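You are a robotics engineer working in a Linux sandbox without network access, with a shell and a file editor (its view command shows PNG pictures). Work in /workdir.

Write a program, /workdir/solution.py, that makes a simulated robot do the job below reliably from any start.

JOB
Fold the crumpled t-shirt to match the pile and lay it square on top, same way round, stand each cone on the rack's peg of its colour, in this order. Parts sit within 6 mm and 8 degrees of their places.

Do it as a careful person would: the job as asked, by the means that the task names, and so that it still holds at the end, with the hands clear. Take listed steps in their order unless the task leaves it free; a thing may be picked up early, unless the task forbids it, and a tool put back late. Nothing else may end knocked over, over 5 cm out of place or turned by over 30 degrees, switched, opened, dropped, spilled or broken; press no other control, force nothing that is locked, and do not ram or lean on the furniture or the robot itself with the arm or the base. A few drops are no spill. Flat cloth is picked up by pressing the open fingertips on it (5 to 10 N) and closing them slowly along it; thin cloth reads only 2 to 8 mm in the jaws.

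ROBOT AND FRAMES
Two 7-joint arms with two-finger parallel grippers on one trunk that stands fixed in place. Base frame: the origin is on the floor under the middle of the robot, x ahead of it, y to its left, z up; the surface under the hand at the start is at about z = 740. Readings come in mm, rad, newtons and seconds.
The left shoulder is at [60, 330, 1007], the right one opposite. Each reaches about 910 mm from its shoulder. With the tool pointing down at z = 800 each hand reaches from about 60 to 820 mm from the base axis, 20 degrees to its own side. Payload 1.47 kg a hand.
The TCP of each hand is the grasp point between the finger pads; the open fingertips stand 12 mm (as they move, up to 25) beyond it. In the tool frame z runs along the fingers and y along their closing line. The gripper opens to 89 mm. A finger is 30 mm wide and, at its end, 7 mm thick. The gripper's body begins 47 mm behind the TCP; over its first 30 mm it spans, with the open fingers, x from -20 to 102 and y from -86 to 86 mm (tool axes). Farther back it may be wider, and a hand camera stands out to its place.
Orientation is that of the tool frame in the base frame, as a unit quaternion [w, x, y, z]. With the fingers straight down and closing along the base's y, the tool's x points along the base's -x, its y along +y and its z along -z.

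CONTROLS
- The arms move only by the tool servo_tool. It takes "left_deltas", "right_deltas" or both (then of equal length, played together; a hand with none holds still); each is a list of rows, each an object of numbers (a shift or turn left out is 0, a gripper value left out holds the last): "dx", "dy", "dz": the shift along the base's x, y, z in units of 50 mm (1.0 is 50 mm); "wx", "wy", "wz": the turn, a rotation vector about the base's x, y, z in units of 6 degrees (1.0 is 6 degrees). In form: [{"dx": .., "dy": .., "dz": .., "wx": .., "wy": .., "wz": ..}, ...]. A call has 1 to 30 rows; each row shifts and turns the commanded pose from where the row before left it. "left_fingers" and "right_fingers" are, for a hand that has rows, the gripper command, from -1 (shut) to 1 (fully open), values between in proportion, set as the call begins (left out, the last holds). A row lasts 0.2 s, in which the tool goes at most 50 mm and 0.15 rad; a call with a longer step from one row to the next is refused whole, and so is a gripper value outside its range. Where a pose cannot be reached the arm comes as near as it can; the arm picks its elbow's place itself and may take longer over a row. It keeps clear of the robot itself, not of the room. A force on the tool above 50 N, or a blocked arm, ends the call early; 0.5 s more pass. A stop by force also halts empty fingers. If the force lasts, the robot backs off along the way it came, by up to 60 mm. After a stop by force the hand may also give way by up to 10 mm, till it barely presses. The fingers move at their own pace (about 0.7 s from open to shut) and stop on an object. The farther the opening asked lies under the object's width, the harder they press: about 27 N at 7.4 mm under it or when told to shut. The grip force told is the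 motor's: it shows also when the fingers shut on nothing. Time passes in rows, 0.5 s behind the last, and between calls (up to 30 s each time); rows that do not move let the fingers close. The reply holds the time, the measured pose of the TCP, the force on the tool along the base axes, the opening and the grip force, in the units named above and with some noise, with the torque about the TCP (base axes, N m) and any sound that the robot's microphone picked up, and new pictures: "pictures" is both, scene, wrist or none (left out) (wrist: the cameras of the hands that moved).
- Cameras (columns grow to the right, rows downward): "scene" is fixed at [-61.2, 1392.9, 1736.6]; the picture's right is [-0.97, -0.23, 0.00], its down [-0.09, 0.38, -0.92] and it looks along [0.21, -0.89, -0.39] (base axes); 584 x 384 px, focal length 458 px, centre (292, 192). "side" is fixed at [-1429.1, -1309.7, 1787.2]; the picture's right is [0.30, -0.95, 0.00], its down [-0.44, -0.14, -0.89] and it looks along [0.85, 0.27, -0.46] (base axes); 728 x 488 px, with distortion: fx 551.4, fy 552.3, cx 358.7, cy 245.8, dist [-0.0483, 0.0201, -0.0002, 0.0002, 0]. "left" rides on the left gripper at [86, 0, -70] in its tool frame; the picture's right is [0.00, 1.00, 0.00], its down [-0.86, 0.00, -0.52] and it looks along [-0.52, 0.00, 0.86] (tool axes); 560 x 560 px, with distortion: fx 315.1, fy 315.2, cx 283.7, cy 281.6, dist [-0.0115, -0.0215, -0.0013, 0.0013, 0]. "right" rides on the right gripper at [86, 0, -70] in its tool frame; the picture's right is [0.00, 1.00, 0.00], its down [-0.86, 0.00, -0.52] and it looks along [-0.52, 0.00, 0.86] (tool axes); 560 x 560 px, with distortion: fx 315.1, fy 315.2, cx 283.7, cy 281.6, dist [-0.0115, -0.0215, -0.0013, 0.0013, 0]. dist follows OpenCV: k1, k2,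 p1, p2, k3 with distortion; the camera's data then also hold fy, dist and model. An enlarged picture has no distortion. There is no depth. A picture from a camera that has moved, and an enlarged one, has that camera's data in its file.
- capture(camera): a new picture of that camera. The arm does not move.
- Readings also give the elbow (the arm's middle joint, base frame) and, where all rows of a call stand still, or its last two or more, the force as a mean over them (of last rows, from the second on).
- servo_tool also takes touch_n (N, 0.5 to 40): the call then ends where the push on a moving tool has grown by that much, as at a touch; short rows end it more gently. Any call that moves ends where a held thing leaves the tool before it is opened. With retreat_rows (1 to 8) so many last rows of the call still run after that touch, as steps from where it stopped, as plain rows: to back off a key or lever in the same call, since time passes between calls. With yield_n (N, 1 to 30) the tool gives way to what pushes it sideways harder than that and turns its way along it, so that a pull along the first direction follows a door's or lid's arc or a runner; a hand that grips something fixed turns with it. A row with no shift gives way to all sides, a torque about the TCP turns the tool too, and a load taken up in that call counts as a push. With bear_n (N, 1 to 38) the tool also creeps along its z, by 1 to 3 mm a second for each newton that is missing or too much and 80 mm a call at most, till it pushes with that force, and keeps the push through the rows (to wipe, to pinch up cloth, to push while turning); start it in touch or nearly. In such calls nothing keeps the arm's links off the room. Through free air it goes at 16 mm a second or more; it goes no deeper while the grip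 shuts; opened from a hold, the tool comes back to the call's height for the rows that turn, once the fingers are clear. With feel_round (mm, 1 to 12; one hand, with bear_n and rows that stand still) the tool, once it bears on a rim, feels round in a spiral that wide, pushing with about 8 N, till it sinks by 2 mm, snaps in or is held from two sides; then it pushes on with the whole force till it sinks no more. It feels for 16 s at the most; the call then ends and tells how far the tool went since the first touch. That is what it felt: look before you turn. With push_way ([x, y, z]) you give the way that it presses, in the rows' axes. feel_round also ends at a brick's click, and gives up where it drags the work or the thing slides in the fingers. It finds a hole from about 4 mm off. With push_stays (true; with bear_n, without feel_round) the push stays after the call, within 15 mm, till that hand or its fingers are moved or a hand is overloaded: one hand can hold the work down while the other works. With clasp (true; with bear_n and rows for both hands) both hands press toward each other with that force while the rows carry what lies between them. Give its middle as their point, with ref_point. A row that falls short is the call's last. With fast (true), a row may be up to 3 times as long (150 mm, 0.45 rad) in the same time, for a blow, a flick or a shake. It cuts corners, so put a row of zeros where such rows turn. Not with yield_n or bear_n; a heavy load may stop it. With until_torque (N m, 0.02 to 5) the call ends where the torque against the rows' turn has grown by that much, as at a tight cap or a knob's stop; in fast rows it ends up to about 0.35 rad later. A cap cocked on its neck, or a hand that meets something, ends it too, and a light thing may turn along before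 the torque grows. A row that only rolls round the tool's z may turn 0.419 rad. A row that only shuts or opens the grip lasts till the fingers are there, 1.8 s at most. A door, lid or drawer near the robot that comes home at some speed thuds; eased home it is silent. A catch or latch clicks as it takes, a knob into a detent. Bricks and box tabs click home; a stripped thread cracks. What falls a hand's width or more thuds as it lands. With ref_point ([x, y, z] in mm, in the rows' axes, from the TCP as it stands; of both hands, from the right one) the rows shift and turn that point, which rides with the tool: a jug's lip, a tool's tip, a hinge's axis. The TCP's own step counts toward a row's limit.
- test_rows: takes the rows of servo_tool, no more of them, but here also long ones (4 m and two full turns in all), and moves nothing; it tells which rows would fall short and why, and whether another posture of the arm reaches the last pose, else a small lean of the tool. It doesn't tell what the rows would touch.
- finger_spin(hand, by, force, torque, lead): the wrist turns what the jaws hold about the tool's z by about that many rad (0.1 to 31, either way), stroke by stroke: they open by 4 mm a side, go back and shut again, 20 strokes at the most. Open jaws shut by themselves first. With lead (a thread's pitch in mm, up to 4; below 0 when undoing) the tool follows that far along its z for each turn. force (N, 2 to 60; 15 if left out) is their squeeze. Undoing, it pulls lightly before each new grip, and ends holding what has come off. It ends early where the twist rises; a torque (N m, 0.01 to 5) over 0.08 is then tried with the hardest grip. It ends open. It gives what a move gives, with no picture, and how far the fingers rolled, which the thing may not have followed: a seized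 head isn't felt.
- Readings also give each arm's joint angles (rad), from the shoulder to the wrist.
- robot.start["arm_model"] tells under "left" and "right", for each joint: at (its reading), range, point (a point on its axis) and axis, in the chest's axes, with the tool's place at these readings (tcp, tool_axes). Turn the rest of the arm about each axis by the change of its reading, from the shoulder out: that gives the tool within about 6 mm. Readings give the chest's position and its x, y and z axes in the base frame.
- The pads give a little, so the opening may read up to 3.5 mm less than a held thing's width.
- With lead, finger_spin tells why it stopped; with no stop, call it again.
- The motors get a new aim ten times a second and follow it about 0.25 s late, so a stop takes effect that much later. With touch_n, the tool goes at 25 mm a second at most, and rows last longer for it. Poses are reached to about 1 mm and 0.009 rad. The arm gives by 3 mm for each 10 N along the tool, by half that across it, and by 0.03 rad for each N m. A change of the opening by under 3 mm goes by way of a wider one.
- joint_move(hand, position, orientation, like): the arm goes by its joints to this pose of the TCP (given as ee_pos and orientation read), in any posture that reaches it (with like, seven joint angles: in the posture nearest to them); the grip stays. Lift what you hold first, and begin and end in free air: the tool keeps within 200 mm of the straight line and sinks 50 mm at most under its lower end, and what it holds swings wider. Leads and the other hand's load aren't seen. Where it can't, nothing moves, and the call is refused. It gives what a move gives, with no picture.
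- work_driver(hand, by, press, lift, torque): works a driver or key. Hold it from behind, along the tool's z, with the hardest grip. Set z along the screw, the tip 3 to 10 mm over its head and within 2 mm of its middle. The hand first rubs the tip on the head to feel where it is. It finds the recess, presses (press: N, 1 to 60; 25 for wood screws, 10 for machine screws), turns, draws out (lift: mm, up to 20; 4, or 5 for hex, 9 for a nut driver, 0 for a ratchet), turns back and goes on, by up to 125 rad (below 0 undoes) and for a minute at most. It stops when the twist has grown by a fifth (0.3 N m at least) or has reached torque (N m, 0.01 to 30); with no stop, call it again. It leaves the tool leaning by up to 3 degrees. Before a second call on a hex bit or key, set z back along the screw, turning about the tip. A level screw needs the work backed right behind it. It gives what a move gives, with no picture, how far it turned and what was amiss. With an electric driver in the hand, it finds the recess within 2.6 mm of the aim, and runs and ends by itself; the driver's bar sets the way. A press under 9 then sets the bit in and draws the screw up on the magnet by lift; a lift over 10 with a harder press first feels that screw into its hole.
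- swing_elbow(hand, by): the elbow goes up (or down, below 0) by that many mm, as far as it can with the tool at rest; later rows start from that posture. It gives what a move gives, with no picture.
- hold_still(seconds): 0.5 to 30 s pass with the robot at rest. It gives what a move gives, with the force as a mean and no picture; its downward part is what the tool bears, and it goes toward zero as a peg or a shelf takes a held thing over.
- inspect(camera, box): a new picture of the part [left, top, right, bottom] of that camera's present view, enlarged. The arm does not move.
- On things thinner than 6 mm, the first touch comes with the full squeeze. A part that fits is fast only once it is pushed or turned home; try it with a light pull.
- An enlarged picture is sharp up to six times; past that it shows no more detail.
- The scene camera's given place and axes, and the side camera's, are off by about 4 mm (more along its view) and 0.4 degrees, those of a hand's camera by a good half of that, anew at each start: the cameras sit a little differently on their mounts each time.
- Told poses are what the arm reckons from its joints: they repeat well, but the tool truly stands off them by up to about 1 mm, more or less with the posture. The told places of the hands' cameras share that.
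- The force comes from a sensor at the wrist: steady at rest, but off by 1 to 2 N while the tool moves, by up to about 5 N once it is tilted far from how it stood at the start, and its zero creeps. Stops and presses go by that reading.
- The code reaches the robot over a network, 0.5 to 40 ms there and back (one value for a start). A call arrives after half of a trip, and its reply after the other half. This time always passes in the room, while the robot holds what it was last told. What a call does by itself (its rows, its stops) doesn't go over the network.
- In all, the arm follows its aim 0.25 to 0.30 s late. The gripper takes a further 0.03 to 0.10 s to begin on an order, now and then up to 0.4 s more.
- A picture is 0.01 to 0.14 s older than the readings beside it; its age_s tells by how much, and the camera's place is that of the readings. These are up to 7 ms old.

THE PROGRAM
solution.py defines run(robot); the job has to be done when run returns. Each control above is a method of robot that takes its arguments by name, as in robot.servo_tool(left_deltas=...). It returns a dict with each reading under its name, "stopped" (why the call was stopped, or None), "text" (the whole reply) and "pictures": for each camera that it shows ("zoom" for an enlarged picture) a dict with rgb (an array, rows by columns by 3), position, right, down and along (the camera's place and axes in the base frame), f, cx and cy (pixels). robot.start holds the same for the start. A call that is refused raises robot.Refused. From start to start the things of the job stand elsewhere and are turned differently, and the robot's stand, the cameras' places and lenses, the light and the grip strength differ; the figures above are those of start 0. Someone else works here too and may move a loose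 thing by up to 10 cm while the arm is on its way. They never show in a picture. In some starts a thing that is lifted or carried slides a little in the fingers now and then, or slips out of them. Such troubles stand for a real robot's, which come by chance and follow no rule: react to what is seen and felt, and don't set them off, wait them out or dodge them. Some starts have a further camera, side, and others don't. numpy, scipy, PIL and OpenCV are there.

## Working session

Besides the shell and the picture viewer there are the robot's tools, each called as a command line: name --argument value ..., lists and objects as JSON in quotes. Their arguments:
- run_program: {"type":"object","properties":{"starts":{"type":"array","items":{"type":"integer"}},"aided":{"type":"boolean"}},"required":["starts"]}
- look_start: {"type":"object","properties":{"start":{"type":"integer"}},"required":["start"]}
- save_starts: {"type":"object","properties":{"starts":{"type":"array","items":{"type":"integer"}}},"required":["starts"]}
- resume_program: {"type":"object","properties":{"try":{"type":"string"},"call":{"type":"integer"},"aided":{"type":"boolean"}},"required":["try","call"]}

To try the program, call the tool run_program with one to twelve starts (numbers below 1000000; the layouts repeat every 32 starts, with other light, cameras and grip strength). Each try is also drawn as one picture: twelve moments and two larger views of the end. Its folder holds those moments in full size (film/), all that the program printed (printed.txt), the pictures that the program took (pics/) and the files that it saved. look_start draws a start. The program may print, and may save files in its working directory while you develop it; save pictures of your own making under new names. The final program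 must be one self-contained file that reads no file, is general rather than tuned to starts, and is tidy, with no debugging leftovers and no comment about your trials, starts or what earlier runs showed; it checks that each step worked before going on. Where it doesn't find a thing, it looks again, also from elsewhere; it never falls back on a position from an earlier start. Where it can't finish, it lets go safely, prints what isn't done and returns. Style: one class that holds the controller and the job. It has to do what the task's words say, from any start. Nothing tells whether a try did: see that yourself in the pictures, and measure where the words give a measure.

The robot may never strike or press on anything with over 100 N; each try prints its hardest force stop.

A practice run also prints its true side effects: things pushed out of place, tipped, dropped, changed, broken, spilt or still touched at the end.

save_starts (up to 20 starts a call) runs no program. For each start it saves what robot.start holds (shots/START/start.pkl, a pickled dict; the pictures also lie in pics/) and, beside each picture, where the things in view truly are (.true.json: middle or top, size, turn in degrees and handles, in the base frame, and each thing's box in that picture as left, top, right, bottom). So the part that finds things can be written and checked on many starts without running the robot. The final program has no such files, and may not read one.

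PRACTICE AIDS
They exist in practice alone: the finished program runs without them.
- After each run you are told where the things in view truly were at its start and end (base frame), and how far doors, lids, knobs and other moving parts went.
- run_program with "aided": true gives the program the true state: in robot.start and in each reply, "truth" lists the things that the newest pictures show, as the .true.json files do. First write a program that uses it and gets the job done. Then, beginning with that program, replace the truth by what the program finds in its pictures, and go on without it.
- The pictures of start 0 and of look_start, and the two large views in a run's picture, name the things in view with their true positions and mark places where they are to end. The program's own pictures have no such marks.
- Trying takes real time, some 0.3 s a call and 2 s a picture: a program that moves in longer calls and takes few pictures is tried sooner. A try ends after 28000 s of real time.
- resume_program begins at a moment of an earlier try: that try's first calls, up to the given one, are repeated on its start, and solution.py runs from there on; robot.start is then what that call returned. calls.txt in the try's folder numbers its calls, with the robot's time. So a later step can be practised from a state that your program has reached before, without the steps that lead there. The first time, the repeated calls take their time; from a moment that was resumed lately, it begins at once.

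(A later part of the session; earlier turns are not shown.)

```bash
cd /workdir && cat src/20_cam.py src/50_cone_vision.py && cat exp/common.py exp/dbg.py build.sh
```

```text
    # ---- cameras ----

    @staticmethod
    def project(picture, points):
        """The pixels at which a picture shows points of the base frame."""
        ray = np.asarray(points, float) - picture["position"]
        depth = np.maximum(ray @ picture["along"], 1e-3)
        x, y = ray @ picture["right"] / depth, ray @ picture["down"] / depth
        if "dist" in picture:
            k1, k2, p1, p2, k3 = picture["dist"]
            r2 = np.minimum(x * x + y * y, 2.2)
            gain = 1 + r2 * (k1 + r2 * (k2 + r2 * k3))
            x, y = (x * gain + 2 * p1 * x * y + p2 * (r2 + 2 * x * x),
                    y * gain + 2 * p2 * x * y + p1 * (r2 + 2 * y * y))
        return np.stack([picture["cx"] + picture["f"] * x - 0.5,
                         picture["cy"] + picture.get("fy", picture["f"]) * y - 0.5], -1)

    @staticmethod
    def rays(picture, pixels):
        """The directions in the base frame in which pixels look."""
        pixels = np.asarray(pixels, float)
        flat = pixels.reshape(-1, 1, 2) + 0.5
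        lens = np.array([[picture["f"], 0, picture["cx"]], [0, picture.get("fy", picture["f"]), picture["cy"]], [0, 0, 1]])
        xy = cv2.undistortPoints(flat, lens, np.asarray(picture.get("dist", np.zeros(5)), float)).reshape(pixels.shape)
        rays = xy[..., :1] * picture["right"] + xy[..., 1:] * picture["down"] + picture["along"]
        return rays / np.linalg.norm(rays, axis=-1, keepdims=True)

    def on_plane(self, picture, pixels, z):
        rays = self.rays(picture, pixels)
        return picture["position"] + rays * ((z - picture["position"][2]) / rays[..., 2:])

    def top_view(self, picture, centre, half, z, step=1.0):
        """The picture laid on a level plane, rows running along x and columns along y."""
        offsets = np.arange(-half, half, step)
        x, y = np.meshgrid(centre[0] + offsets, centre[1] + offsets, indexing="ij")
        pixels = self.project(picture, np.dstack([x, y, np.full_like(x, z)])).astype(np.float32)
        return cv2.remap(picture["rgb"], pixels[..., 0], pixels[..., 1], cv2.INTER_LINEAR)


    def look_at(self, spot, height=1190.0, hand=None):
        """A picture from above a spot, by the hand that gets there best."""
        hand = hand or ("left" if spot[1] > 0 else "right")
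        yaw = SIDE[hand] * math.pi
        pose = np.array([min(spot[0] - 64.0, self.edge + 420.0), spot[1], height, yaw, 0.27, 0.0])
        while stretch_of(hand, pose) > 630.0:
            pose[:2] += unit(SHOULDER[hand][:2] - pose[:2]) * 10
        self.travel({hand: pose}, fingers={hand: FULL_OPEN})
        return self.call("capture", camera=hand)["pictures"][hand]

    # ---- seeing the rack and the cones ----

    @staticmethod
    def tints(rgb):
        """For each colour of the cones, where a picture or a list of pixels shows it."""
        red, green, blue = np.moveaxis(np.log(rgb.astype(np.float32) + 8), -1, 0)
        warm, cool = red - green, blue - green
        return {"red": (warm > 0.7) & (cool > -0.45),
                "yellow": (cool < -0.75) & (warm > -0.1) & (warm < 0.6),
                "green": (warm < -0.3) & (cool < -0.2),
                "blue": (cool > 0.25) & (warm < -0.05),
                "white": (abs(warm - 0.04) < 0.2) & (abs(cool + 0.06) < 0.24) & (green > 3.9)}

    @staticmethod
    def slopes(picture, blur):
        """How hue and brightness change along a picture's rows and columns."""
        red, green, blue = cv2.split(np.log(cv2.GaussianBlur(picture["rgb"].astype(np.float32), (0, 0), blur) + 12))
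        shades = np.dstack([red - green, blue - green, 0.5 * green])
        return [cv2.Sobel(shades, cv2.CV_32F, *order) * blur / 8 for order in ((1, 0), (0, 1))]

    @staticmethod
    def sample(image, pixels):
        pixels = np.asarray(pixels, np.float32).reshape(1, -1, 2)
        return cv2.remap(image, pixels[..., 0], pixels[..., 1], cv2.INTER_LINEAR)[0]

    def sharpness(self, slopes, loop):
        """How well a closed line of pixels follows edges in a picture, from 0 to 1."""
        along = np.roll(loop, -1, 0) - np.roll(loop, 1, 0)
        along /= np.linalg.norm(along, axis=1, keepdims=True) + 1e-6
        step = np.linalg.norm(self.sample(slopes[0], loop) * along[:, 1:] - self.sample(slopes[1], loop) * along[:, :1], axis=1)
        return np.mean(step / (step + 0.06))

    def settle(self, pictures, loops, guess, stages):
        """Shifts a model till its lines, which loops gives for a picture and a guess, follow the pictures' edges."""
        guess = np.array(guess, float)
        for blur, step in stages:
            slopes = [self.slopes(picture, blur) for picture in pictures]

            def misfit(trial):
                return -np.mean([self.sharpness(own, loop) for picture, own in zip(pictures, slopes) for loop in loops(picture, trial)])

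            best = optimize.minimize(misfit, guess, method="Nelder-Mead", options={
                "initial_simplex": guess + np.vstack([np.zeros(len(guess)), np.eye(len(guess)) * step]), "xatol": 0.1, "fatol": 1e-3})
            guess = best.x
        return guess, -best.fun

    def pegs(self, rack):
        """Where the pegs of a rack stand; a rack is its x, its y and a hundred times its turn."""
        return {colour: self.from_frame((rack[:2], heading(rack[2] / 100)), place) for colour, place in PEGS.items()}

    def rack_box(self, rack, margin=0.0):
        half = RACK_SIZE / 2 + margin
        return np.array([self.from_frame((rack[:2], heading(rack[2] / 100)), half * signs) for signs in ((1, 1), (1, -1), (-1, -1), (-1, 1))])

    def rack_in(self, picture, near):
        """The rack that a picture shows, or None."""
        top = self.top_view(picture, near, 390, RACK_TOP, 3.0)
        red, green, blue = np.moveaxis(np.log(top + 8.0), -1, 0)
        wood = (red - green > 0.25) & (red - green < 0.8) & (blue - green < -0.05) & (blue - green > -0.6)
        shares = {colour: ndimage.uniform_filter(mask.astype(np.float32), 13) for colour, mask in self.tints(top).items()}
        parts = [(shares[colour], place) for colour, place in PEGS.items()]
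        parts += [(ndimage.uniform_filter(wood.astype(np.float32), 9), (end, -36.0)) for end in (-84.0, 84.0)]
        best = (4.2, None)
        for angle in np.arange(0.0, 2 * math.pi, 0.07):
            score = sum(np.roll(share, -np.round(self.from_frame((0.0, heading(angle)), place) / 3).astype(int), (0, 1)) for share, place in parts)
            if score.max() > best[0]:
                best = (score.max(), [*(np.array(np.unravel_index(score.argmax(), score.shape)) * 3.0 + near - 390), angle * 100])
        return best[1] and self.settle([picture], self.disc_loops, best[1], ((2.5, 4.0), (1.2, 1.0)))[0]

    def disc_loops(self, picture, rack):
        return [self.project(picture, np.c_[peg + 26.0 * CIRCLE, np.full(len(CIRCLE), RACK_TOP)]) for peg in self.pegs(rack).values()]

    def cone_loop(self, picture, colour, base, axis):
        """The outline of a cone's thread in a picture."""
        first = unit(np.cross(axis, [0.6, 0.8, 0.0] if axis[2] > 0.7 else UP))
        ring = CIRCLE @ np.array([first, np.cross(axis, first)]) * CONE_RADIUS[colour]
        points = np.vstack([base + axis * height + ring * share for height, share in ((4, 0.92), (9, 1.0), (72, 0.72), (77, 0.6))])
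        hull = cv2.convexHull(self.project(picture, points).astype(np.float32))[:, 0]
        return resampled(hull, cv2.arcLength(hull, True) / 59.5)

    def holes_in(self, picture, near):
        """The pixels of dark holes in pale rings, as the tops of standing cones show them."""
        z = TABLE + CONE_HEIGHT + 2
        top = cv2.GaussianBlur(np.log(self.top_view(picture, near, 400, z).mean(2).astype(np.float32) + 8), (0, 0), 0.6)
        shifts = [[np.roll(top, np.round(way * radius).astype(int), (0, 1)) for radius in (4.0, 8.0, 9.5)] for way in CIRCLE[::2]]
        rises = np.sort([np.maximum(inner, outer) - np.maximum(dark, top) for dark, inner, outer in shifts], axis=0)
        score = cv2.GaussianBlur(rises[1:8].mean(0), (0, 0), 1.0)
        found = []
        for peak in np.argwhere((score > 0.55) & (score == ndimage.maximum_filter(score, 21))):
            if peak.min() > 12 and peak.max() < 788:
                patch = top[peak[0] - 9:peak[0] + 10, peak[1] - 9:peak[1] + 10]
                labels = ndimage.label(patch < top[tuple(peak)] + np.median(rises[:, peak[0], peak[1]]) * 0.7)[0]
                hole = (labels == labels[9, 9]) & (np.hypot(*np.mgrid[-9:10, -9:10]) < 9.5)
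                found.append(self.project(picture, [*(np.argwhere(hole).mean(0) + peak - 9 + near - 400), z]))
        return found

    def colour_share(self, picture, cone):
        """How much of a cone's outline a picture fills with its colour."""
        loop = self.cone_loop(picture, cone.colour, cone.base, cone.axis)
        pixels = np.vstack([loop + (loop.mean(0) - loop) * share for share in (0.2, 0.45, 0.7)])
        tip = self.project(picture, cone.base + cone.axis * CONE_HEIGHT)
        clear = np.linalg.norm(pixels - tip, axis=1) > 11.0 * picture["f"] / np.linalg.norm(picture["position"] - cone.base - cone.axis * CONE_HEIGHT)
        return self.tints(self.sample(picture["rgb"], pixels[clear]))[cone.colour].mean()

    def fit_standing(self, pictures, colour, top):
        """The cone of this colour that stands or leans under a top."""
        def cone(lean, score=0.0):
            axis = unit([*lean, CONE_HEIGHT])
            return Cone(colour, top - axis * CONE_HEIGHT, axis, score)

        def loops(picture, lean):
            return [self.cone_loop(picture, *cone(lean)[:3])]

        slopes = [self.slopes(picture, 1.5) for picture in pictures]
        leans = [np.zeros(2), *(CIRCLE[::4] * 19)]
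        scores = [np.mean([self.sharpness(own, loops(picture, lean)[0]) for picture, own in zip(pictures, slopes)]) for lean in leans]
        lean, score = self.settle(pictures, loops, leans[np.argmax(scores)], ((1.2, 3.0),))
        return cone(lean, score) if 8 < np.linalg.norm(lean) < 30 and score > 1.12 * scores[0] else cone(leans[0], scores[0])

    def fit_lying(self, pictures, colour, middle, angle):
        """The cone of this colour that lies near a point with its axis along about this line."""
        def cone(guess, score=0.0):
            axis = unit([*heading(guess[2] / 40), -0.08])
            return Cone(colour, np.array([*guess[:2], TABLE + CONE_RADIUS[colour] - 2.5]) - axis * 41, axis, score)

        def loops(picture, guess):
            return [self.cone_loop(picture, *cone(guess)[:3])]

        fits = [cone(*self.settle(pictures, loops, [*middle, (angle + turn) * 40], ((2.0, 4.0), (1.0, 1.5)))) for turn in (0.0, math.pi)]
        return max(fits, key=lambda fit: fit.score)

    def standing_in(self, picture, near):
        found = []
        for pixel in self.holes_in(picture, near):
            top = self.on_plane(picture, pixel, TABLE + CONE_HEIGHT + 2)
            shares = {colour: self.colour_share(picture, Cone(colour, top - UP * CONE_HEIGHT, UP, 0.0)) for colour in PEGS}
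            colour = max(shares, key=lambda colour: shares[colour] * (0.3 if colour == "white" else 1.0))
            if shares[colour] > 0.35:
                found.append(self.fit_standing([picture], colour, top))
        return found

    def lying_in(self, picture, near, colour):
        top = self.top_view(picture, near, 400, TABLE + 17, 2.5)
        mask = self.tints(top)[colour]
        likeness = mask.astype(np.float32)
        if colour == "white":
            likeness = cv2.GaussianBlur(np.log(top[..., 0] + 8.0) + np.log(top[..., 2] + 8.0), (0, 0), 0.7).astype(np.float32)
        x, y = np.mgrid[-18:19, -18:19] * 2.5
        angles, bars = np.arange(0.0, math.pi, 0.175), []
        for angle in angles:
            along, aside = x * math.cos(angle) + y * math.sin(angle), y * math.cos(angle) - x * math.sin(angle)
            strips = [(abs(along) < 34) & (abs(aside - at) < half) for at, half in ((0, 9), (21, 4), (-21, 4))]
            inside, *flanks = [cv2.filter2D(likeness, -1, strip / strip.sum()) for strip in strips]
            bars.append((inside - np.maximum(*flanks)) * (cv2.filter2D(mask.astype(np.float32), -1, strips[0] / strips[0].sum()) > 0.85))
        best = np.max(bars, axis=0)
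        peaks = np.argwhere((best > 0.08) & (best == ndimage.maximum_filter(best, 15)))
        peaks = sorted(map(tuple, peaks), key=lambda peak: -best[peak])
        spots = [(np.array(peak) * 2.5 + near - 400, angles[np.argmax(bars, axis=0)[peak]]) for peak in peaks]
        return [self.fit_lying([picture], colour, *spot) for spot in [spot for spot in spots if self.on_table(spot[0])][:3]]

    def on_table(self, point):
        """Whether a point is over the table and off the rack."""
        box = self.rack_box(self.rack, 5.0).astype(np.float32)
        return point[0] > self.edge - 15 and cv2.pointPolygonTest(box, (float(point[0]), float(point[1])), False) < 0

    def cones_in(self, picture, colours):
        """The cones of these colours that a picture shows on the table."""
        near = self.on_plane(picture, np.array([picture["cx"], picture["cy"]]), TABLE)[:2].round()
        standing = [cone for cone in self.standing_in(picture, near) if self.on_table(cone.base)]
        found = {}
        for colour in colours:
            for choices in (lambda: standing, lambda: self.lying_in(picture, near, colour)):
                good = [cone for cone in choices() if cone.colour == colour and cone.score > 0.1 and self.colour_share(picture, cone) > 0.5]
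                if good:
                    found[colour] = max(good, key=lambda cone: cone.score)
                    break
        return found
import pickle
def save(j, name, pic=None, centre=None, marks=(), half=300, z=743):
    pic = pic or j.lastpic
    centre = np.round(centre if centre is not None else [j.edge + 270, j.lane])
    top = j.top_view(pic, centre, half, z).copy()
    for p in marks:
        cv2.circle(top, tuple((p - centre + half)[::-1].astype(int).tolist()), 1, (255, 0, 0))
    cv2.imwrite(name + '.png', top[::-1, ::-1, ::-1])
    t = truth(j)
    log('==', name, t and {k: t[k] for k in ('centre', 'lies_open', 'top_z')})
_look = Job.look_at
def _look_dbg(self, *a, **k):
    self.lastpic = _look(self, *a, **k)
    return self.lastpic
Job.look_at = _look_dbg
def survey(j):
    T = list(j.state['truth'])
    j.edge = 200.0
    r = j.travel({'left': np.array([520, 350, 1190, math.pi, 0.27, 0]), 'right': np.array([520, -450, 1190, -math.pi, 0.27, 0])}, pictures='wrist')
    T += j.state['truth']
    first = r['pictures']['left']
    top = j.top_view(first, np.array([480., 350]), 420, PILE_TOP)
    spots = sorted([np.argwhere(b).mean(0) + [60, -70] for b in j.blobs(j.teal(top), 8000)], key=lambda p: p[0])
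    pic = j.look_at(spots[0], hand='left')
    j.pile = j.pile_in(pic, spots[0])
    j.edge = j.front_edge(pic, j.pile[0][1] - 200)
    j.lane = j.pile_box(0)[:, 1].min() - 250
    rack = [t for t in T if 'rack' in t['name']][0]
    a = math.radians(rack['yaw']); ry = rack['centre'][1] + max(abs(math.sin(a)) * 62 + abs(math.cos(a)) * 102, abs(math.sin(a)) * 102 + abs(math.cos(a)) * 62)
    j.wide_lane = float(np.clip(ry + 270, j.lane + 30, j.lane + 85))
    j.far_lane = max(j.lane, ry + 200)
    log('pile', j.pile, 'edge', j.edge, 'lane', j.lane, j.wide_lane, j.far_lane)
    return first

import time as _time
_T0 = _time.time()
_LOG = open('log.txt', 'w')
def log(*a):
    print(*a, file=_LOG, flush=True)
_call = Job.call
def _dbg_call(self, control, **a):
    t = _time.time()
    r = _call(self, control, **a)
    self.ncall = getattr(self, 'ncall', 0) + 1
    if control != 'test_rows':
        n = max([len(v) for k, v in a.items() if k.endswith('deltas')] + [0])
        s = '#%d %s%d t%.0f' % (self.ncall, control[:2], n, self.state['time'])
        for h in HANDS:
            if h + '_deltas' in a or a.get('hand') == h:
                p = self.pose(h)
                s += ' | %s %.0f,%.0f,%.0f y%.0f l%.0f,%.0f w%.1f F%.0f,%.0f,%.0f J%.1f,%.1f,%.1f' % (h[0].upper(), *p[:3], *np.degrees(p[3:]), self.opening(h), *self.state[h + '_ft_force'], *self.state[h + '_joint angles'][:3])
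        extra = [l for l in r['text'].split('\n') if not l.startswith(('time', 'left_', 'right_', 'chest', 'left joints', 'right joints')) and 'it has an f' not in l]
        log(s, 'STOP ' + str(r['stopped'])[:90] if r['stopped'] else '', [e.replace(' hand out of reach, approached as far as the arm can', ' SHORT')[:100] for e in extra if not e.startswith(('stop', 'taken'))] or '')
    return r
Job.call = _dbg_call
def truth(j, name='teal t-shirt'):
    for t in j.state.get('truth', []):
        if t['name'] == name:
            return t
#!/bin/bash
# usage: build.sh exp/tail.py   (development build)  |  build.sh final
cd /workdir
if [ "$1" = final ]; then cat src/*.py > solution.py; else cat src/[0-8]*.py exp/dbg.py "$@" > solution.py; fi
python3 -m py_compile solution.py && echo built; date
```

```bash
cd /workdir && cat src/30_cloth_vision.py src/40_cloth.py
```

```text
    # ---- seeing cloth ----

    @staticmethod
    def teal(rgb):
        red, green, blue = cv2.split(cv2.GaussianBlur(rgb.astype(np.float32), (0, 0), 0.9))
        cool = (green + blue) / 2
        return ((cool - red) / (cool + red + 10) > 0.17) & (abs(green - blue) < 0.3 * cool + 3) & (cool > 22)

    @staticmethod
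    def yellow(rgb):
        red, green, blue = cv2.split(cv2.GaussianBlur(rgb.astype(np.float32), (0, 0), 0.9))
        return (blue < 0.45 * green) & (green > 0.6 * red) & (green < 1.05 * red) & (red > 60)

    @staticmethod
    def blobs(mask, least):
        """The connected parts of a mask with their holes filled, the largest first."""
        count, labels, stats, _ = cv2.connectedComponentsWithStats(mask.astype(np.uint8), connectivity=4)
        order = 1 + np.argsort(-stats[1:, cv2.CC_STAT_AREA])
        return [ndimage.binary_fill_holes(labels == k) for k in order if stats[k, cv2.CC_STAT_AREA] >= least]

    @staticmethod
    def corners(outline, reach=11, least=0.6):
        """The indices at which an outline, one point a millimetre and anticlockwise, turns sharply outward."""
        before = outline - np.roll(outline, reach, 0)
        after = np.roll(outline, -reach, 0) - outline
        turn = np.arctan2(before[:, 0] * after[:, 1] - before[:, 1] * after[:, 0], (before * after).sum(1))
        turn = ndimage.gaussian_filter1d(turn, 1.0, mode="wrap")
        return np.flatnonzero((turn > least) & (turn == ndimage.maximum_filter1d(turn, 2 * reach + 1, mode="wrap")))

    @staticmethod
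    def outline(mask, origin):
        """The outline of a top view's mask in the base frame, one point a millimetre and anticlockwise."""
        contours = cv2.findContours(mask.astype(np.uint8), cv2.RETR_EXTERNAL, cv2.CHAIN_APPROX_NONE)[0]
        points = max(contours, key=cv2.contourArea)[:, 0, ::-1].astype(np.float32)
        if cv2.contourArea(points, True) < 0:
            points = points[::-1]
        points = ndimage.gaussian_filter1d(points.astype(float), 1.0, axis=0, mode="wrap")
        return resampled(points, 1.0) + origin

    def straight_sides(self, outline, shortest, longest, bow=0.07):
        """The pairs of corners, in anticlockwise order, that a straight stretch of such a length joins."""
        found = []
        for a, b in itertools.permutations(self.corners(outline), 2):
            length = np.linalg.norm(outline[b] - outline[a])
            stretch = np.roll(outline, -a, 0)[:(b - a) % len(outline)] - outline[a]
            if shortest < length < longest and len(stretch) < 1.15 * length:
                if abs(stretch @ across(unit(outline[b] - outline[a]))).max() < bow * length:
                    found.append((outline[a], outline[b]))
        return found

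    def pile_in(self, picture, near):
        """The middle of the pile's top shirt and the way its collar points, or None."""
        top = self.top_view(picture, near, 420, PILE_TOP)
        printed = self.yellow(top)
        for blob in self.blobs(self.teal(top) | printed, 20000):
            if (blob & printed).sum() > 900:
                points = self.outline(blob, near - 420)
                centre, size, angle = cv2.minAreaRect(points.astype(np.float32))
                way = heading(math.radians(angle + (90 if size[0] < size[1] else 0)))
                motif = np.argwhere(blob & printed).mean(0) + near - 420
                if abs(sorted(size) - PILE_SIZE[::-1]).max() < 60:
                    return np.array(centre), way * np.sign((centre - motif) @ way)
        return None

    def front_edge(self, picture, y):
        """The x of the table's front edge beside the line through this y."""
        middle = np.array([picture["position"][0] - 150.0, y])
        grey = self.top_view(picture, middle, 250, TABLE).astype(float).sum(2)
        rows = np.median(grey[:, 210:290], axis=1)
        rise = np.log(rows[6:330] + 30) - np.log(rows[:324] + 30)
        return middle[0] - 249 + np.flatnonzero(rise >= min(0.22, rise.max())).max()

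    def pile_box(self, margin):
        centre, way = self.pile
        half = PILE_SIZE / 2 + margin
        return np.array([[*(centre + a * half[0] * way + b * half[1] * across(way)), z]
                         for a in (-1, 1) for b in (-1, 1) for z in (TABLE + 8, PILE_TOP)])

    def shirt_in(self, picture, z=TABLE + 3):
        """The outline of the loose shirt on the table, or None."""
        rgb = picture["rgb"].copy()
        hull = cv2.convexHull(self.project(picture, self.pile_box(10.0)).clip(-3000, 3000).astype(np.int32))
        cv2.fillConvexPoly(rgb, hull, (0, 0, 0))
        middle = np.array([self.edge + 380.0, picture["position"][1]])
        top = self.top_view({**picture, "rgb": rgb}, middle, 480, z)
        found = self.blobs(self.teal(top), 9000)
        return self.outline(found[0], middle - 480) if found else None

    def find_shirt(self, near):
        """The outline of the loose shirt, seen from about above it; it is looked for elsewhere if need be."""
        spots = [np.array(near, float)] + [np.array([self.edge + 380.0, self.pile[0][1] - dy]) for dy in (300, 0, 600)]
        for spot in spots:
            outline = self.shirt_in(self.look_at(spot))
            if outline is not None:
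                middle = (outline.min(0) + outline.max(0)) / 2
                if np.linalg.norm(middle - spot) > 130:
                    better = self.shirt_in(self.look_at(middle))
                    return outline if better is None else better
                return outline
        raise Trouble("the shirt is nowhere to be seen")

    @staticmethod
    def fit_shirt(outline, origin, angle):
        """Lays the flat shirt's pattern on an outline: the middle of its collar and the way to its hem."""
        pattern = resampled(SHIRT, 6.0)
        pattern = pattern[abs(pattern[:, 1]) < 158]
        tree = spatial.cKDTree(outline)

        def gaps(guess):
            way = heading(guess[2] / 200)
            return tree.query(guess[:2] + pattern @ np.array([way, across(way)]))[0]

        guess = np.array([*origin, angle * 200])
        for scale in (20.0, 4.0):
            guess = optimize.minimize(lambda g: np.log1p((gaps(g) / scale) ** 2).sum(), guess, method="Nelder-Mead",
                                      options={"initial_simplex": guess + np.vstack([np.zeros(3), np.eye(3) * scale]),
                                               "xatol": 0.3, "fatol": 0.3}).x
        return guess[:2], heading(guess[2] / 200)

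    def collar_in(self, outline):
        """The indices of the collar's two points on an outline, in anticlockwise order, or None."""
        pattern = resampled(SHIRT, 3.0)
        pattern = pattern[(pattern[:, 0] < 30)]
        tree, best = spatial.cKDTree(outline), (5.0, None)
        for a, b in itertools.permutations(self.corners(outline, 8, 0.5), 2):
            if 85 < np.linalg.norm(outline[b] - outline[a]) < 125 and (b - a) % len(outline) < 140:
                side = unit(outline[b] - outline[a])
                gaps = tree.query((outline[a] + outline[b]) / 2 + pattern @ np.array([across(side), side]))[0]
                middle = (outline[(a + (b - a) % len(outline) // 2) % len(outline)] - outline[a]) @ across(side)
                if middle > 2.0:
                    best = min(best, (np.minimum(gaps, 12.0).mean(), (a, b)), key=lambda choice: choice[0])
        return best[1]

    # ---- handling cloth ----

    def pinch_pose(self, hand, point, closing, opening, camera=None, lean=0.0, slant=0.0):
        """A pose that sets both fingertips down at a point: the tool leans only about its closing line."""
        camera = free_yaw(hand, point) if camera is None else camera
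        choices = []
        for turn in np.arange(-1.5, 1.51, 0.1):
            yaw = camera + wrap(2 * (closing + turn + math.pi / 2 - camera)) / 2
            if abs(yaw - free_yaw(hand, point)) > 2.8:
                continue
            for tilt in np.arange(-0.9, 0.55, 0.05):
                toward = heading(yaw) * tilt
                contact = point[:2] + unit(toward) * 10 * min(1.0, abs(tilt) / 0.2)
                pose = resting(tip_pose([*contact, point[2]], yaw, toward + heading(closing + turn) * slant, opening), opening)
                if reaches(hand, shifted(pose, dz=20)):
                    choices.append((abs(turn) + 1.3 * abs(tilt - lean), pose))
        if not choices:
            raise Trouble("the cloth is out of reach")
        return min(choices, key=lambda choice: choice[0])[1]

    def pinch(self, poses, opening, least, squeeze):
        """Presses open fingertips on cloth and shuts them; tells which hands hold some."""
        fingers = dict.fromkeys(poses, opening)
        above = {hand: reach_pose(hand, [*(pose[:3] + tool_axes(pose)[:, 2] * 24)[:2], TABLE + 150], pose[3], pose[4:], opening)
                 for hand, pose in poses.items()}
        self.move({hand: [above[hand], shifted(pose, dz=30), pose][-1 if self.tip(hand)[2] < TABLE + 60 else 0:]
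                   for hand, pose in poses.items()}, fingers=fingers)
        self.grip(fingers, rows=2, bear_n=7)
        if squeeze:
            self.move({hand: shifted(self.pose(hand), *squeeze[hand]) for hand in poses}, 60.0)
        self.grip(dict.fromkeys(poses, 0.0))
        self.move({hand: shifted(self.pose(hand), dz=14) for hand in poses}, rest=2)
        return [hand for hand in poses if self.opening(hand) > least]

    def holds_cloth(self, hand):
        return self.opening(hand) > 0.7

    def take(self, poses, opening=PINCH, least=1.3, squeeze=None):
        """Pinches cloth with each of these hands, trying again with wider fingers where one missed."""
        missed = dict(poses)
        for wider in (0.0, 6.0, 12.0):
            held = self.pinch(missed, opening + wider, least if wider < 12 else 1.3, squeeze)
            missed = {hand: pose for hand, pose in missed.items() if hand not in held}
            if not missed:
                return
            self.grip(dict.fromkeys(missed, opening + wider + 6))
        self.let_go(poses)
        raise Trouble("the cloth was not caught")

    def carry(self, paths, speed=240.0, **options):
        """Moves held cloth and checks that it is still held."""
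        reply = self.move(paths, speed, **options)
        if reply["stopped"] or not all(self.holds_cloth(hand) for hand in paths):
            self.lay_anyhow(paths)
            raise Trouble("the cloth got away")

    def lay_anyhow(self, hands):
        holding = [hand for hand in hands if self.holds_cloth(hand)]
        if holding:
            self.move({hand: reach_pose(hand, [self.edge + 300, self.lane + SIDE[hand] * 100 * (len(holding) - 1), TABLE + 90],
                                        self.pose(hand)[3]) for hand in holding})
        self.let_go(hands)

    def let_go(self, hands, way=(0.0, 0.0), opening=16.0):
        """Opens the fingers a little, strokes the cloth's edge along a way and rises."""
        self.grip(dict.fromkeys(hands, opening))
        paths = {}
        for hand in hands:
            tip, pose = self.tip(hand), self.pose(hand)
            paths[hand] = [reach_pose(hand, tip + step, pose[3], pose[4:], opening)
                           for step in ([*way, 0.0], [*np.multiply(way, 1.3), 30.0], [*np.multiply(way, 1.3), 170.0])]
        self.move(paths, 160.0)

    # ---- spreading the shirt ----

    def drag_out(self, outline):
        """Draws the heap by a sleeve into the lane, which unravels it."""
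        middle, way = outline.mean(0), heading(-0.7)
        cuffs = [(a, b) for a, b in self.straight_sides(outline, 70, 112, 0.13) if across(unit(a - b)) @ way > 0.55]
        if cuffs:
            a, b = max(cuffs, key=lambda cuff: (cuff[0] + cuff[1]) @ way)
            inward = across(unit(b - a))
            point = a + unit(b - a) * 15 + inward * 11
        else:
            point = outline[np.argmax(outline @ heading(-1.1))]
            inward = unit(middle - point)
            point = point + inward * 14
        pose = self.pinch_pose("left", np.r_[point, TABLE + 3], bearing(inward), PINCH)
        self.travel({"left": reach_pose("left", [*point, TABLE + 230], pose[3])})
        self.take({"left": pose})
        via = np.array([max(self.pile[0][0] + 250, point[0] - 100), self.pile[0][1] - 270])
        goal = np.array([self.edge + 120, self.lane - 110])
        yaw = pose[3] + wrap(bearing(via - goal) - bearing(inward)) - self.twist
        self.carry({"left": [reach_pose("left", [*via, TABLE + self.drag_lift], (pose[3] + yaw) / 2),
                             reach_pose("left", [*(goal + unit(via - goal) * 0.7 * self.drag_lift), TABLE + self.drag_lift], yaw),
                             resting(reach_pose("left", [*goal, TABLE + 5], yaw), 0.0)]})
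        self.let_go(["left"], unit(goal - via) * 20)
        return goal

    def both(self, x, y, z, span, yaw, inward):
        return {hand: resting(reach_pose(hand, [x, y + side * span / 2, z], side * yaw, (0.0, -side * inward)), 0.0)
                for hand, side in SIDE.items()}

    def carry_both(self, stations, speed=240.0, **options):
        self.carry({hand: [station[hand] for station in stations] for hand in HANDS}, speed, **options)

    def stretch(self, station, span, step, widest):
        """Draws the hands apart till the cloth between them is taut."""
        while span < widest and self.state["right_ft_force"][1] - self.state["left_ft_force"][1] < self.slack + 2.5:
            span += step
            self.carry_both([station(span)], rest=2)
        return span

    def corner_pinch(self, hand, outline, corner, inward=None):
        if inward is None:
            inward = unit(outline[np.linalg.norm(outline - corner, axis=1) < 35].mean(0) - corner)
        return self.pinch_pose(hand, np.r_[corner + inward * 17, TABLE + 3], bearing(inward), PINCH)

    def approach(self, poses):
        self.travel({hand: reach_pose(hand, [*pose[:2], TABLE + 230], pose[3], pose[4:]) for hand, pose in poses.items()})

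    def lay_by_sleeves(self, outline, left, right):
        """Lifts the shirt by both sleeves and lays it out away from the robot, which frees its hem."""
        poses = {"left": self.corner_pinch("left", outline, left), "right": self.corner_pinch("right", outline, right)}
        self.approach(poses)
        self.take(poses)
        start, y = max(self.edge + 20, 235.0), self.wide_lane

        def hanging(span):
            return self.both(start, y - self.sweep, TABLE + 365, span, math.pi, 0.3)

        rise = {hand: reach_pose(hand, self.tip(hand) + [0, 0, 150], self.pose(hand)[3]) for hand in HANDS}
        self.carry_both([rise, self.both(start + 130, y, TABLE + 365, 390, math.pi, 0.3), hanging(405)], rest=2)
        self.slack = self.state["right_ft_force"][1] - self.state["left_ft_force"][1]
        span = self.stretch(hanging, 410, 15, 480)
        self.carry_both([self.both(start + 60, y - self.sweep, TABLE + 290, span, math.pi, 0.3),
                         self.both(start + 370, y, TABLE + 45, span, math.pi, 0.3),
                         self.both(start + 400, y, TABLE + 8, span - 10, math.pi, 0.3)])
        self.let_go(HANDS)

    def lay_by_hem(self, left, right):
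        """Lifts the shirt by its hem corners and lays it out flat with the collar next to the robot."""
        along = unit(left - right)
        inward = -across(along)
        poses = {hand: self.pinch_pose(hand, np.r_[corner - SIDE[hand] * along * 16 + inward * self.hem_depth, TABLE + 3],
                                       bearing(inward), self.hem_open, SIDE[hand] * 1.3 * math.pi)
                 for hand, corner in zip(HANDS, (left, right))}
        self.approach(poses)
        self.take(poses, self.hem_open, 2.2)
        span = np.linalg.norm(left - right) - 32
        start, yaw = max(self.edge - 50, 200.0), 1.5 * math.pi
        end = max(self.edge + 435, start + 470)

        def hanging(span):
            return self.both(start, self.lane, TABLE + 455, span, yaw, 0.1)

        near = max(self.edge - 80, 200.0)
        self.carry_both([self.both(near + x, self.lane, TABLE + z, span - 10, yaw, 0.1) for x, z in self.peel] + [hanging(span - 12)], rest=2)
        self.slack = self.state["right_ft_force"][1] - self.state["left_ft_force"][1]
        span = self.stretch(hanging, span - 6, 8, 290)
        self.carry_both([self.both(start + 110, self.lane, TABLE + 385, span, yaw, 0.1),
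                         self.both(end - 45, self.far_lane, TABLE + 50, span, yaw, 0.1),
                         self.both(end - 15, self.far_lane, TABLE + 12, span, yaw, 0.1),
                         self.both(end, self.far_lane, TABLE + 5, span, yaw, 0.1)])
        self.let_go(HANDS, (22.0, 0.0))
        return np.array([end + 10 - SHIRT_LENGTH, self.lane])

    def edge_poses(self, points, inward, opening=PINCH, lean=0.0, turn=0.0):
        """Poses for pinching an edge with both hands, each camera turned away from the other hand if the wrist allows."""
        poses = {}
        for hand, point in points.items():
            free = free_yaw(hand, point)
            camera = free + wrap(bearing(points[OTHER[hand]][:2] - point[:2]) + turn / 2 - free) - turn / 2
            if abs(camera + turn / 2 - free) + abs(turn) / 2 > 2.75:
                camera -= math.copysign(math.pi, camera + turn / 2 - free)
            poses[hand] = self.pinch_pose(hand, point, bearing(inward), opening, camera, lean)
        return poses

    # ---- folding ----

    def turn_over(self, arcs, way, layers):
        """Turns held edges over: each hand follows an arc given by its end, its height and its last lean."""
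        paths = {}
        for hand, (end, height, lean) in arcs.items():
            pose, start, paths[hand] = self.pose(hand), self.tip(hand)[:2], []
            for share in (0.2, 0.36, 0.5, 0.64, 0.78, 0.9, 1.0):
                point = start + (end - start) * (1 - math.cos(share * math.pi)) / 2
                z = TABLE + 3 + 2.0 * layers * share + height * math.sin(share * math.pi)
                paths[hand].append(resting(reach_pose(hand, [*point, z], pose[3], pose[4:] + (lean - pose[4:]) * share), 0.0))
        self.carry(paths, 200.0)
        self.let_go(arcs, way * self.stroke)

    @staticmethod
    def in_frame(frame, points, side=1.0):
        return (points - frame[0]) @ np.array([frame[1], across(frame[1]) * side]).T

    @staticmethod
    def from_frame(frame, point, side=1.0):
        return frame[0] + frame[1] * point[0] + across(frame[1]) * side * point[1]

    def fold_side(self, hand, frame, seen, goal, height, layers, lean):
        """Folds a side inward, taking one of its points from where it is seen to a goal."""
        outward = across(frame[1]) * SIDE[hand]
        point = np.r_[self.from_frame(frame, seen, SIDE[hand]), TABLE + 3]
        pose = self.pinch_pose(hand, point, bearing(outward), PINCH)
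        self.approach({hand: pose})
        self.take({hand: pose})
        self.turn_over({hand: (self.from_frame(frame, goal, SIDE[hand]), height, outward * lean)}, -outward, layers)

    def sleeve_end(self, outline, frame, side):
        """The point, in the shirt's frame, by which to take a sleeve."""
        flat = self.in_frame(frame, outline, side)
        sleeve = flat[(flat[:, 0] > 60) & (flat[:, 0] < 215)]
        tip = sleeve[np.argmax(sleeve[:, 1] - 0.25 * abs(sleeve[:, 0] - 125))]
        inward = unit(unit(flat[np.linalg.norm(flat - tip, axis=1) < 35].mean(0) - tip) + [0.0, -1.0])
        return tip + inward * 15

    def spread_sleeves(self, outline, frame):
        ends = {hand: self.sleeve_end(outline, frame, side) for hand, side in SIDE.items()}
        poses = {hand: self.pinch_pose(hand, np.r_[self.from_frame(frame, ends[hand], side), TABLE + 3], bearing(across(frame[1])), PINCH)
                 for hand, side in SIDE.items()}
        self.approach(poses)
        self.take(poses)

        goals = {hand: np.array([end[0] + self.spread_up * (127.0 - end[0]), 229.0]) for hand, end in ends.items()}

        def at(share, z=self.spread_z):
            return {hand: resting(reach_pose(hand, [*self.from_frame(frame, ends[hand] + share * (goals[hand] - ends[hand]), side), TABLE + z],
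                                             poses[hand][3]), 0.0) for hand, side in SIDE.items()}

        self.carry_both([at(0.0)], rest=2)
        self.slack = self.state["right_ft_force"][1] - self.state["left_ft_force"][1]
        share = self.stretch(at, 0.25, 0.25, 0.99)
        self.carry_both([at(share, 4.0)])
        self.let_go(HANDS, opening=24.0)

    def fold_sleeve(self, hand, outline, frame):
        seen = self.sleeve_end(outline, frame, SIDE[hand])
        radius = seen[1] - self.half_fold
        self.fold_side(hand, frame, seen, (seen[0] - self.skew * radius, self.half_fold - radius - self.extra_pull), self.arc * radius,
                       4 if hand == "left" else 6, self.fold_lean)

    def fold_hem_corner(self, hand, outline, frame):
        flat = self.in_frame(frame, outline, SIDE[hand])
        tip = flat[np.argmax(flat @ [1.0, 0.8])]
        radius = SHIRT_WIDTH / 2 - 12 - self.half_hem
        self.fold_side(hand, frame, tip - [18, 12], (SHIRT_LENGTH - 24, self.half_hem - radius), self.corner_arc * radius, 3, self.corner_lean)

    def fold_across(self, outline, frame, aside, fold, depth):
        """Folds the strip's end that lies farthest along the frame back over the rest."""
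        flat = self.in_frame(frame, outline)
        sides = {hand: side * np.sign(frame[1][0]) for hand, side in SIDE.items()}
        held = {hand: flat[abs(flat[:, 1] - side * aside) < 6][:, 0].max() - depth for hand, side in sides.items()}
        points = {hand: np.r_[self.from_frame(frame, (held[hand], aside), side), TABLE + 6] for hand, side in sides.items()}
        poses = self.edge_poses(points, frame[1], 30.0, 0.25)
        self.approach(poses)
        self.take(poses, 30.0)
        self.turn_over({hand: (self.from_frame(frame, (2 * fold - held[hand], aside), side), self.hem_arc * (held[hand] - fold),
                               (frame[1] * (frame[1][0] > 0) - across(frame[1]) * side) * 0.25) for hand, side in sides.items()}, -frame[1], 9)

    def pack_frame(self, outline, way):
        """The middle of the folded shirt, taken between its sides and between its collar and its fold, and its size."""
        flat = self.in_frame((np.zeros(2), way), outline)
        ends = [np.percentile(flat[:, 0], 1), np.percentile(flat[:, 0], 92)]
        body = flat[(flat[:, 0] > ends[0] + 35) & (flat[:, 0] < ends[1] - 25)][:, 1]
        sides = np.percentile(body, [25, 75])
        middle = self.from_frame((np.zeros(2), way), (np.mean(ends), np.mean(sides)))
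        return (middle, way), np.array([np.ptp(ends), np.ptp(sides)])

    def lay_on_pile(self, outline, way):
        """Lifts the folded shirt by the corners of its fold and lays it on the pile, collar first."""
        frame, size = self.pack_frame(outline, way)
        flat = self.in_frame(frame, outline)
        aside = size[1] / 2 - self.pack_inset
        held = {hand: np.array([flat[abs(flat[:, 1] - side * aside) < 6][:, 0].min() + self.pack_depth, side * aside])
                for hand, side in SIDE.items()}
        poses = self.edge_poses({hand: np.r_[self.from_frame(frame, held[hand]), TABLE + 6] for hand in HANDS}, way, self.pack_open, 0.25)
        self.approach(poses)
        self.take(poses, self.pack_open, 2.2)
        held = {hand: held[hand] - [0, side * self.pack_ease] for hand, side in SIDE.items()}
        drop = size[0] / 2 - held["left"][0]

        def at(place, ahead, z, lean=0.0):
            turn = wrap(bearing(place[1]) - bearing(way))
            return {hand: resting(reach_pose(hand, [*self.from_frame(place, held[hand] + [ahead, 0]), z], poses[hand][3] + turn,
                                             place[1] * lean - side * across(place[1]) * 0.25), 0.0) for hand, side in SIDE.items()}

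        high = PILE_TOP + drop + 25
        self.carry_both([at(frame, drop * 0.2, TABLE + drop * 0.6), at(frame, drop * 0.5, high),
                         at(self.pile, drop + self.overshoot, high)], 160.0, rest=2, pictures="scene")
        self.carry_both([at(self.pile, drop * 0.8, PILE_TOP + drop * 0.85), at(self.pile, drop * 0.45, PILE_TOP + drop * 0.6),
                         at(self.pile, 15, PILE_TOP + 50, self.pack_lean), at(self.pile, self.pack_short, PILE_TOP + self.pack_z, self.pack_lean)], 110.0, rest=1)
        self.let_go(HANDS, -self.pile[1] * self.pack_stroke, self.pack_release)
```

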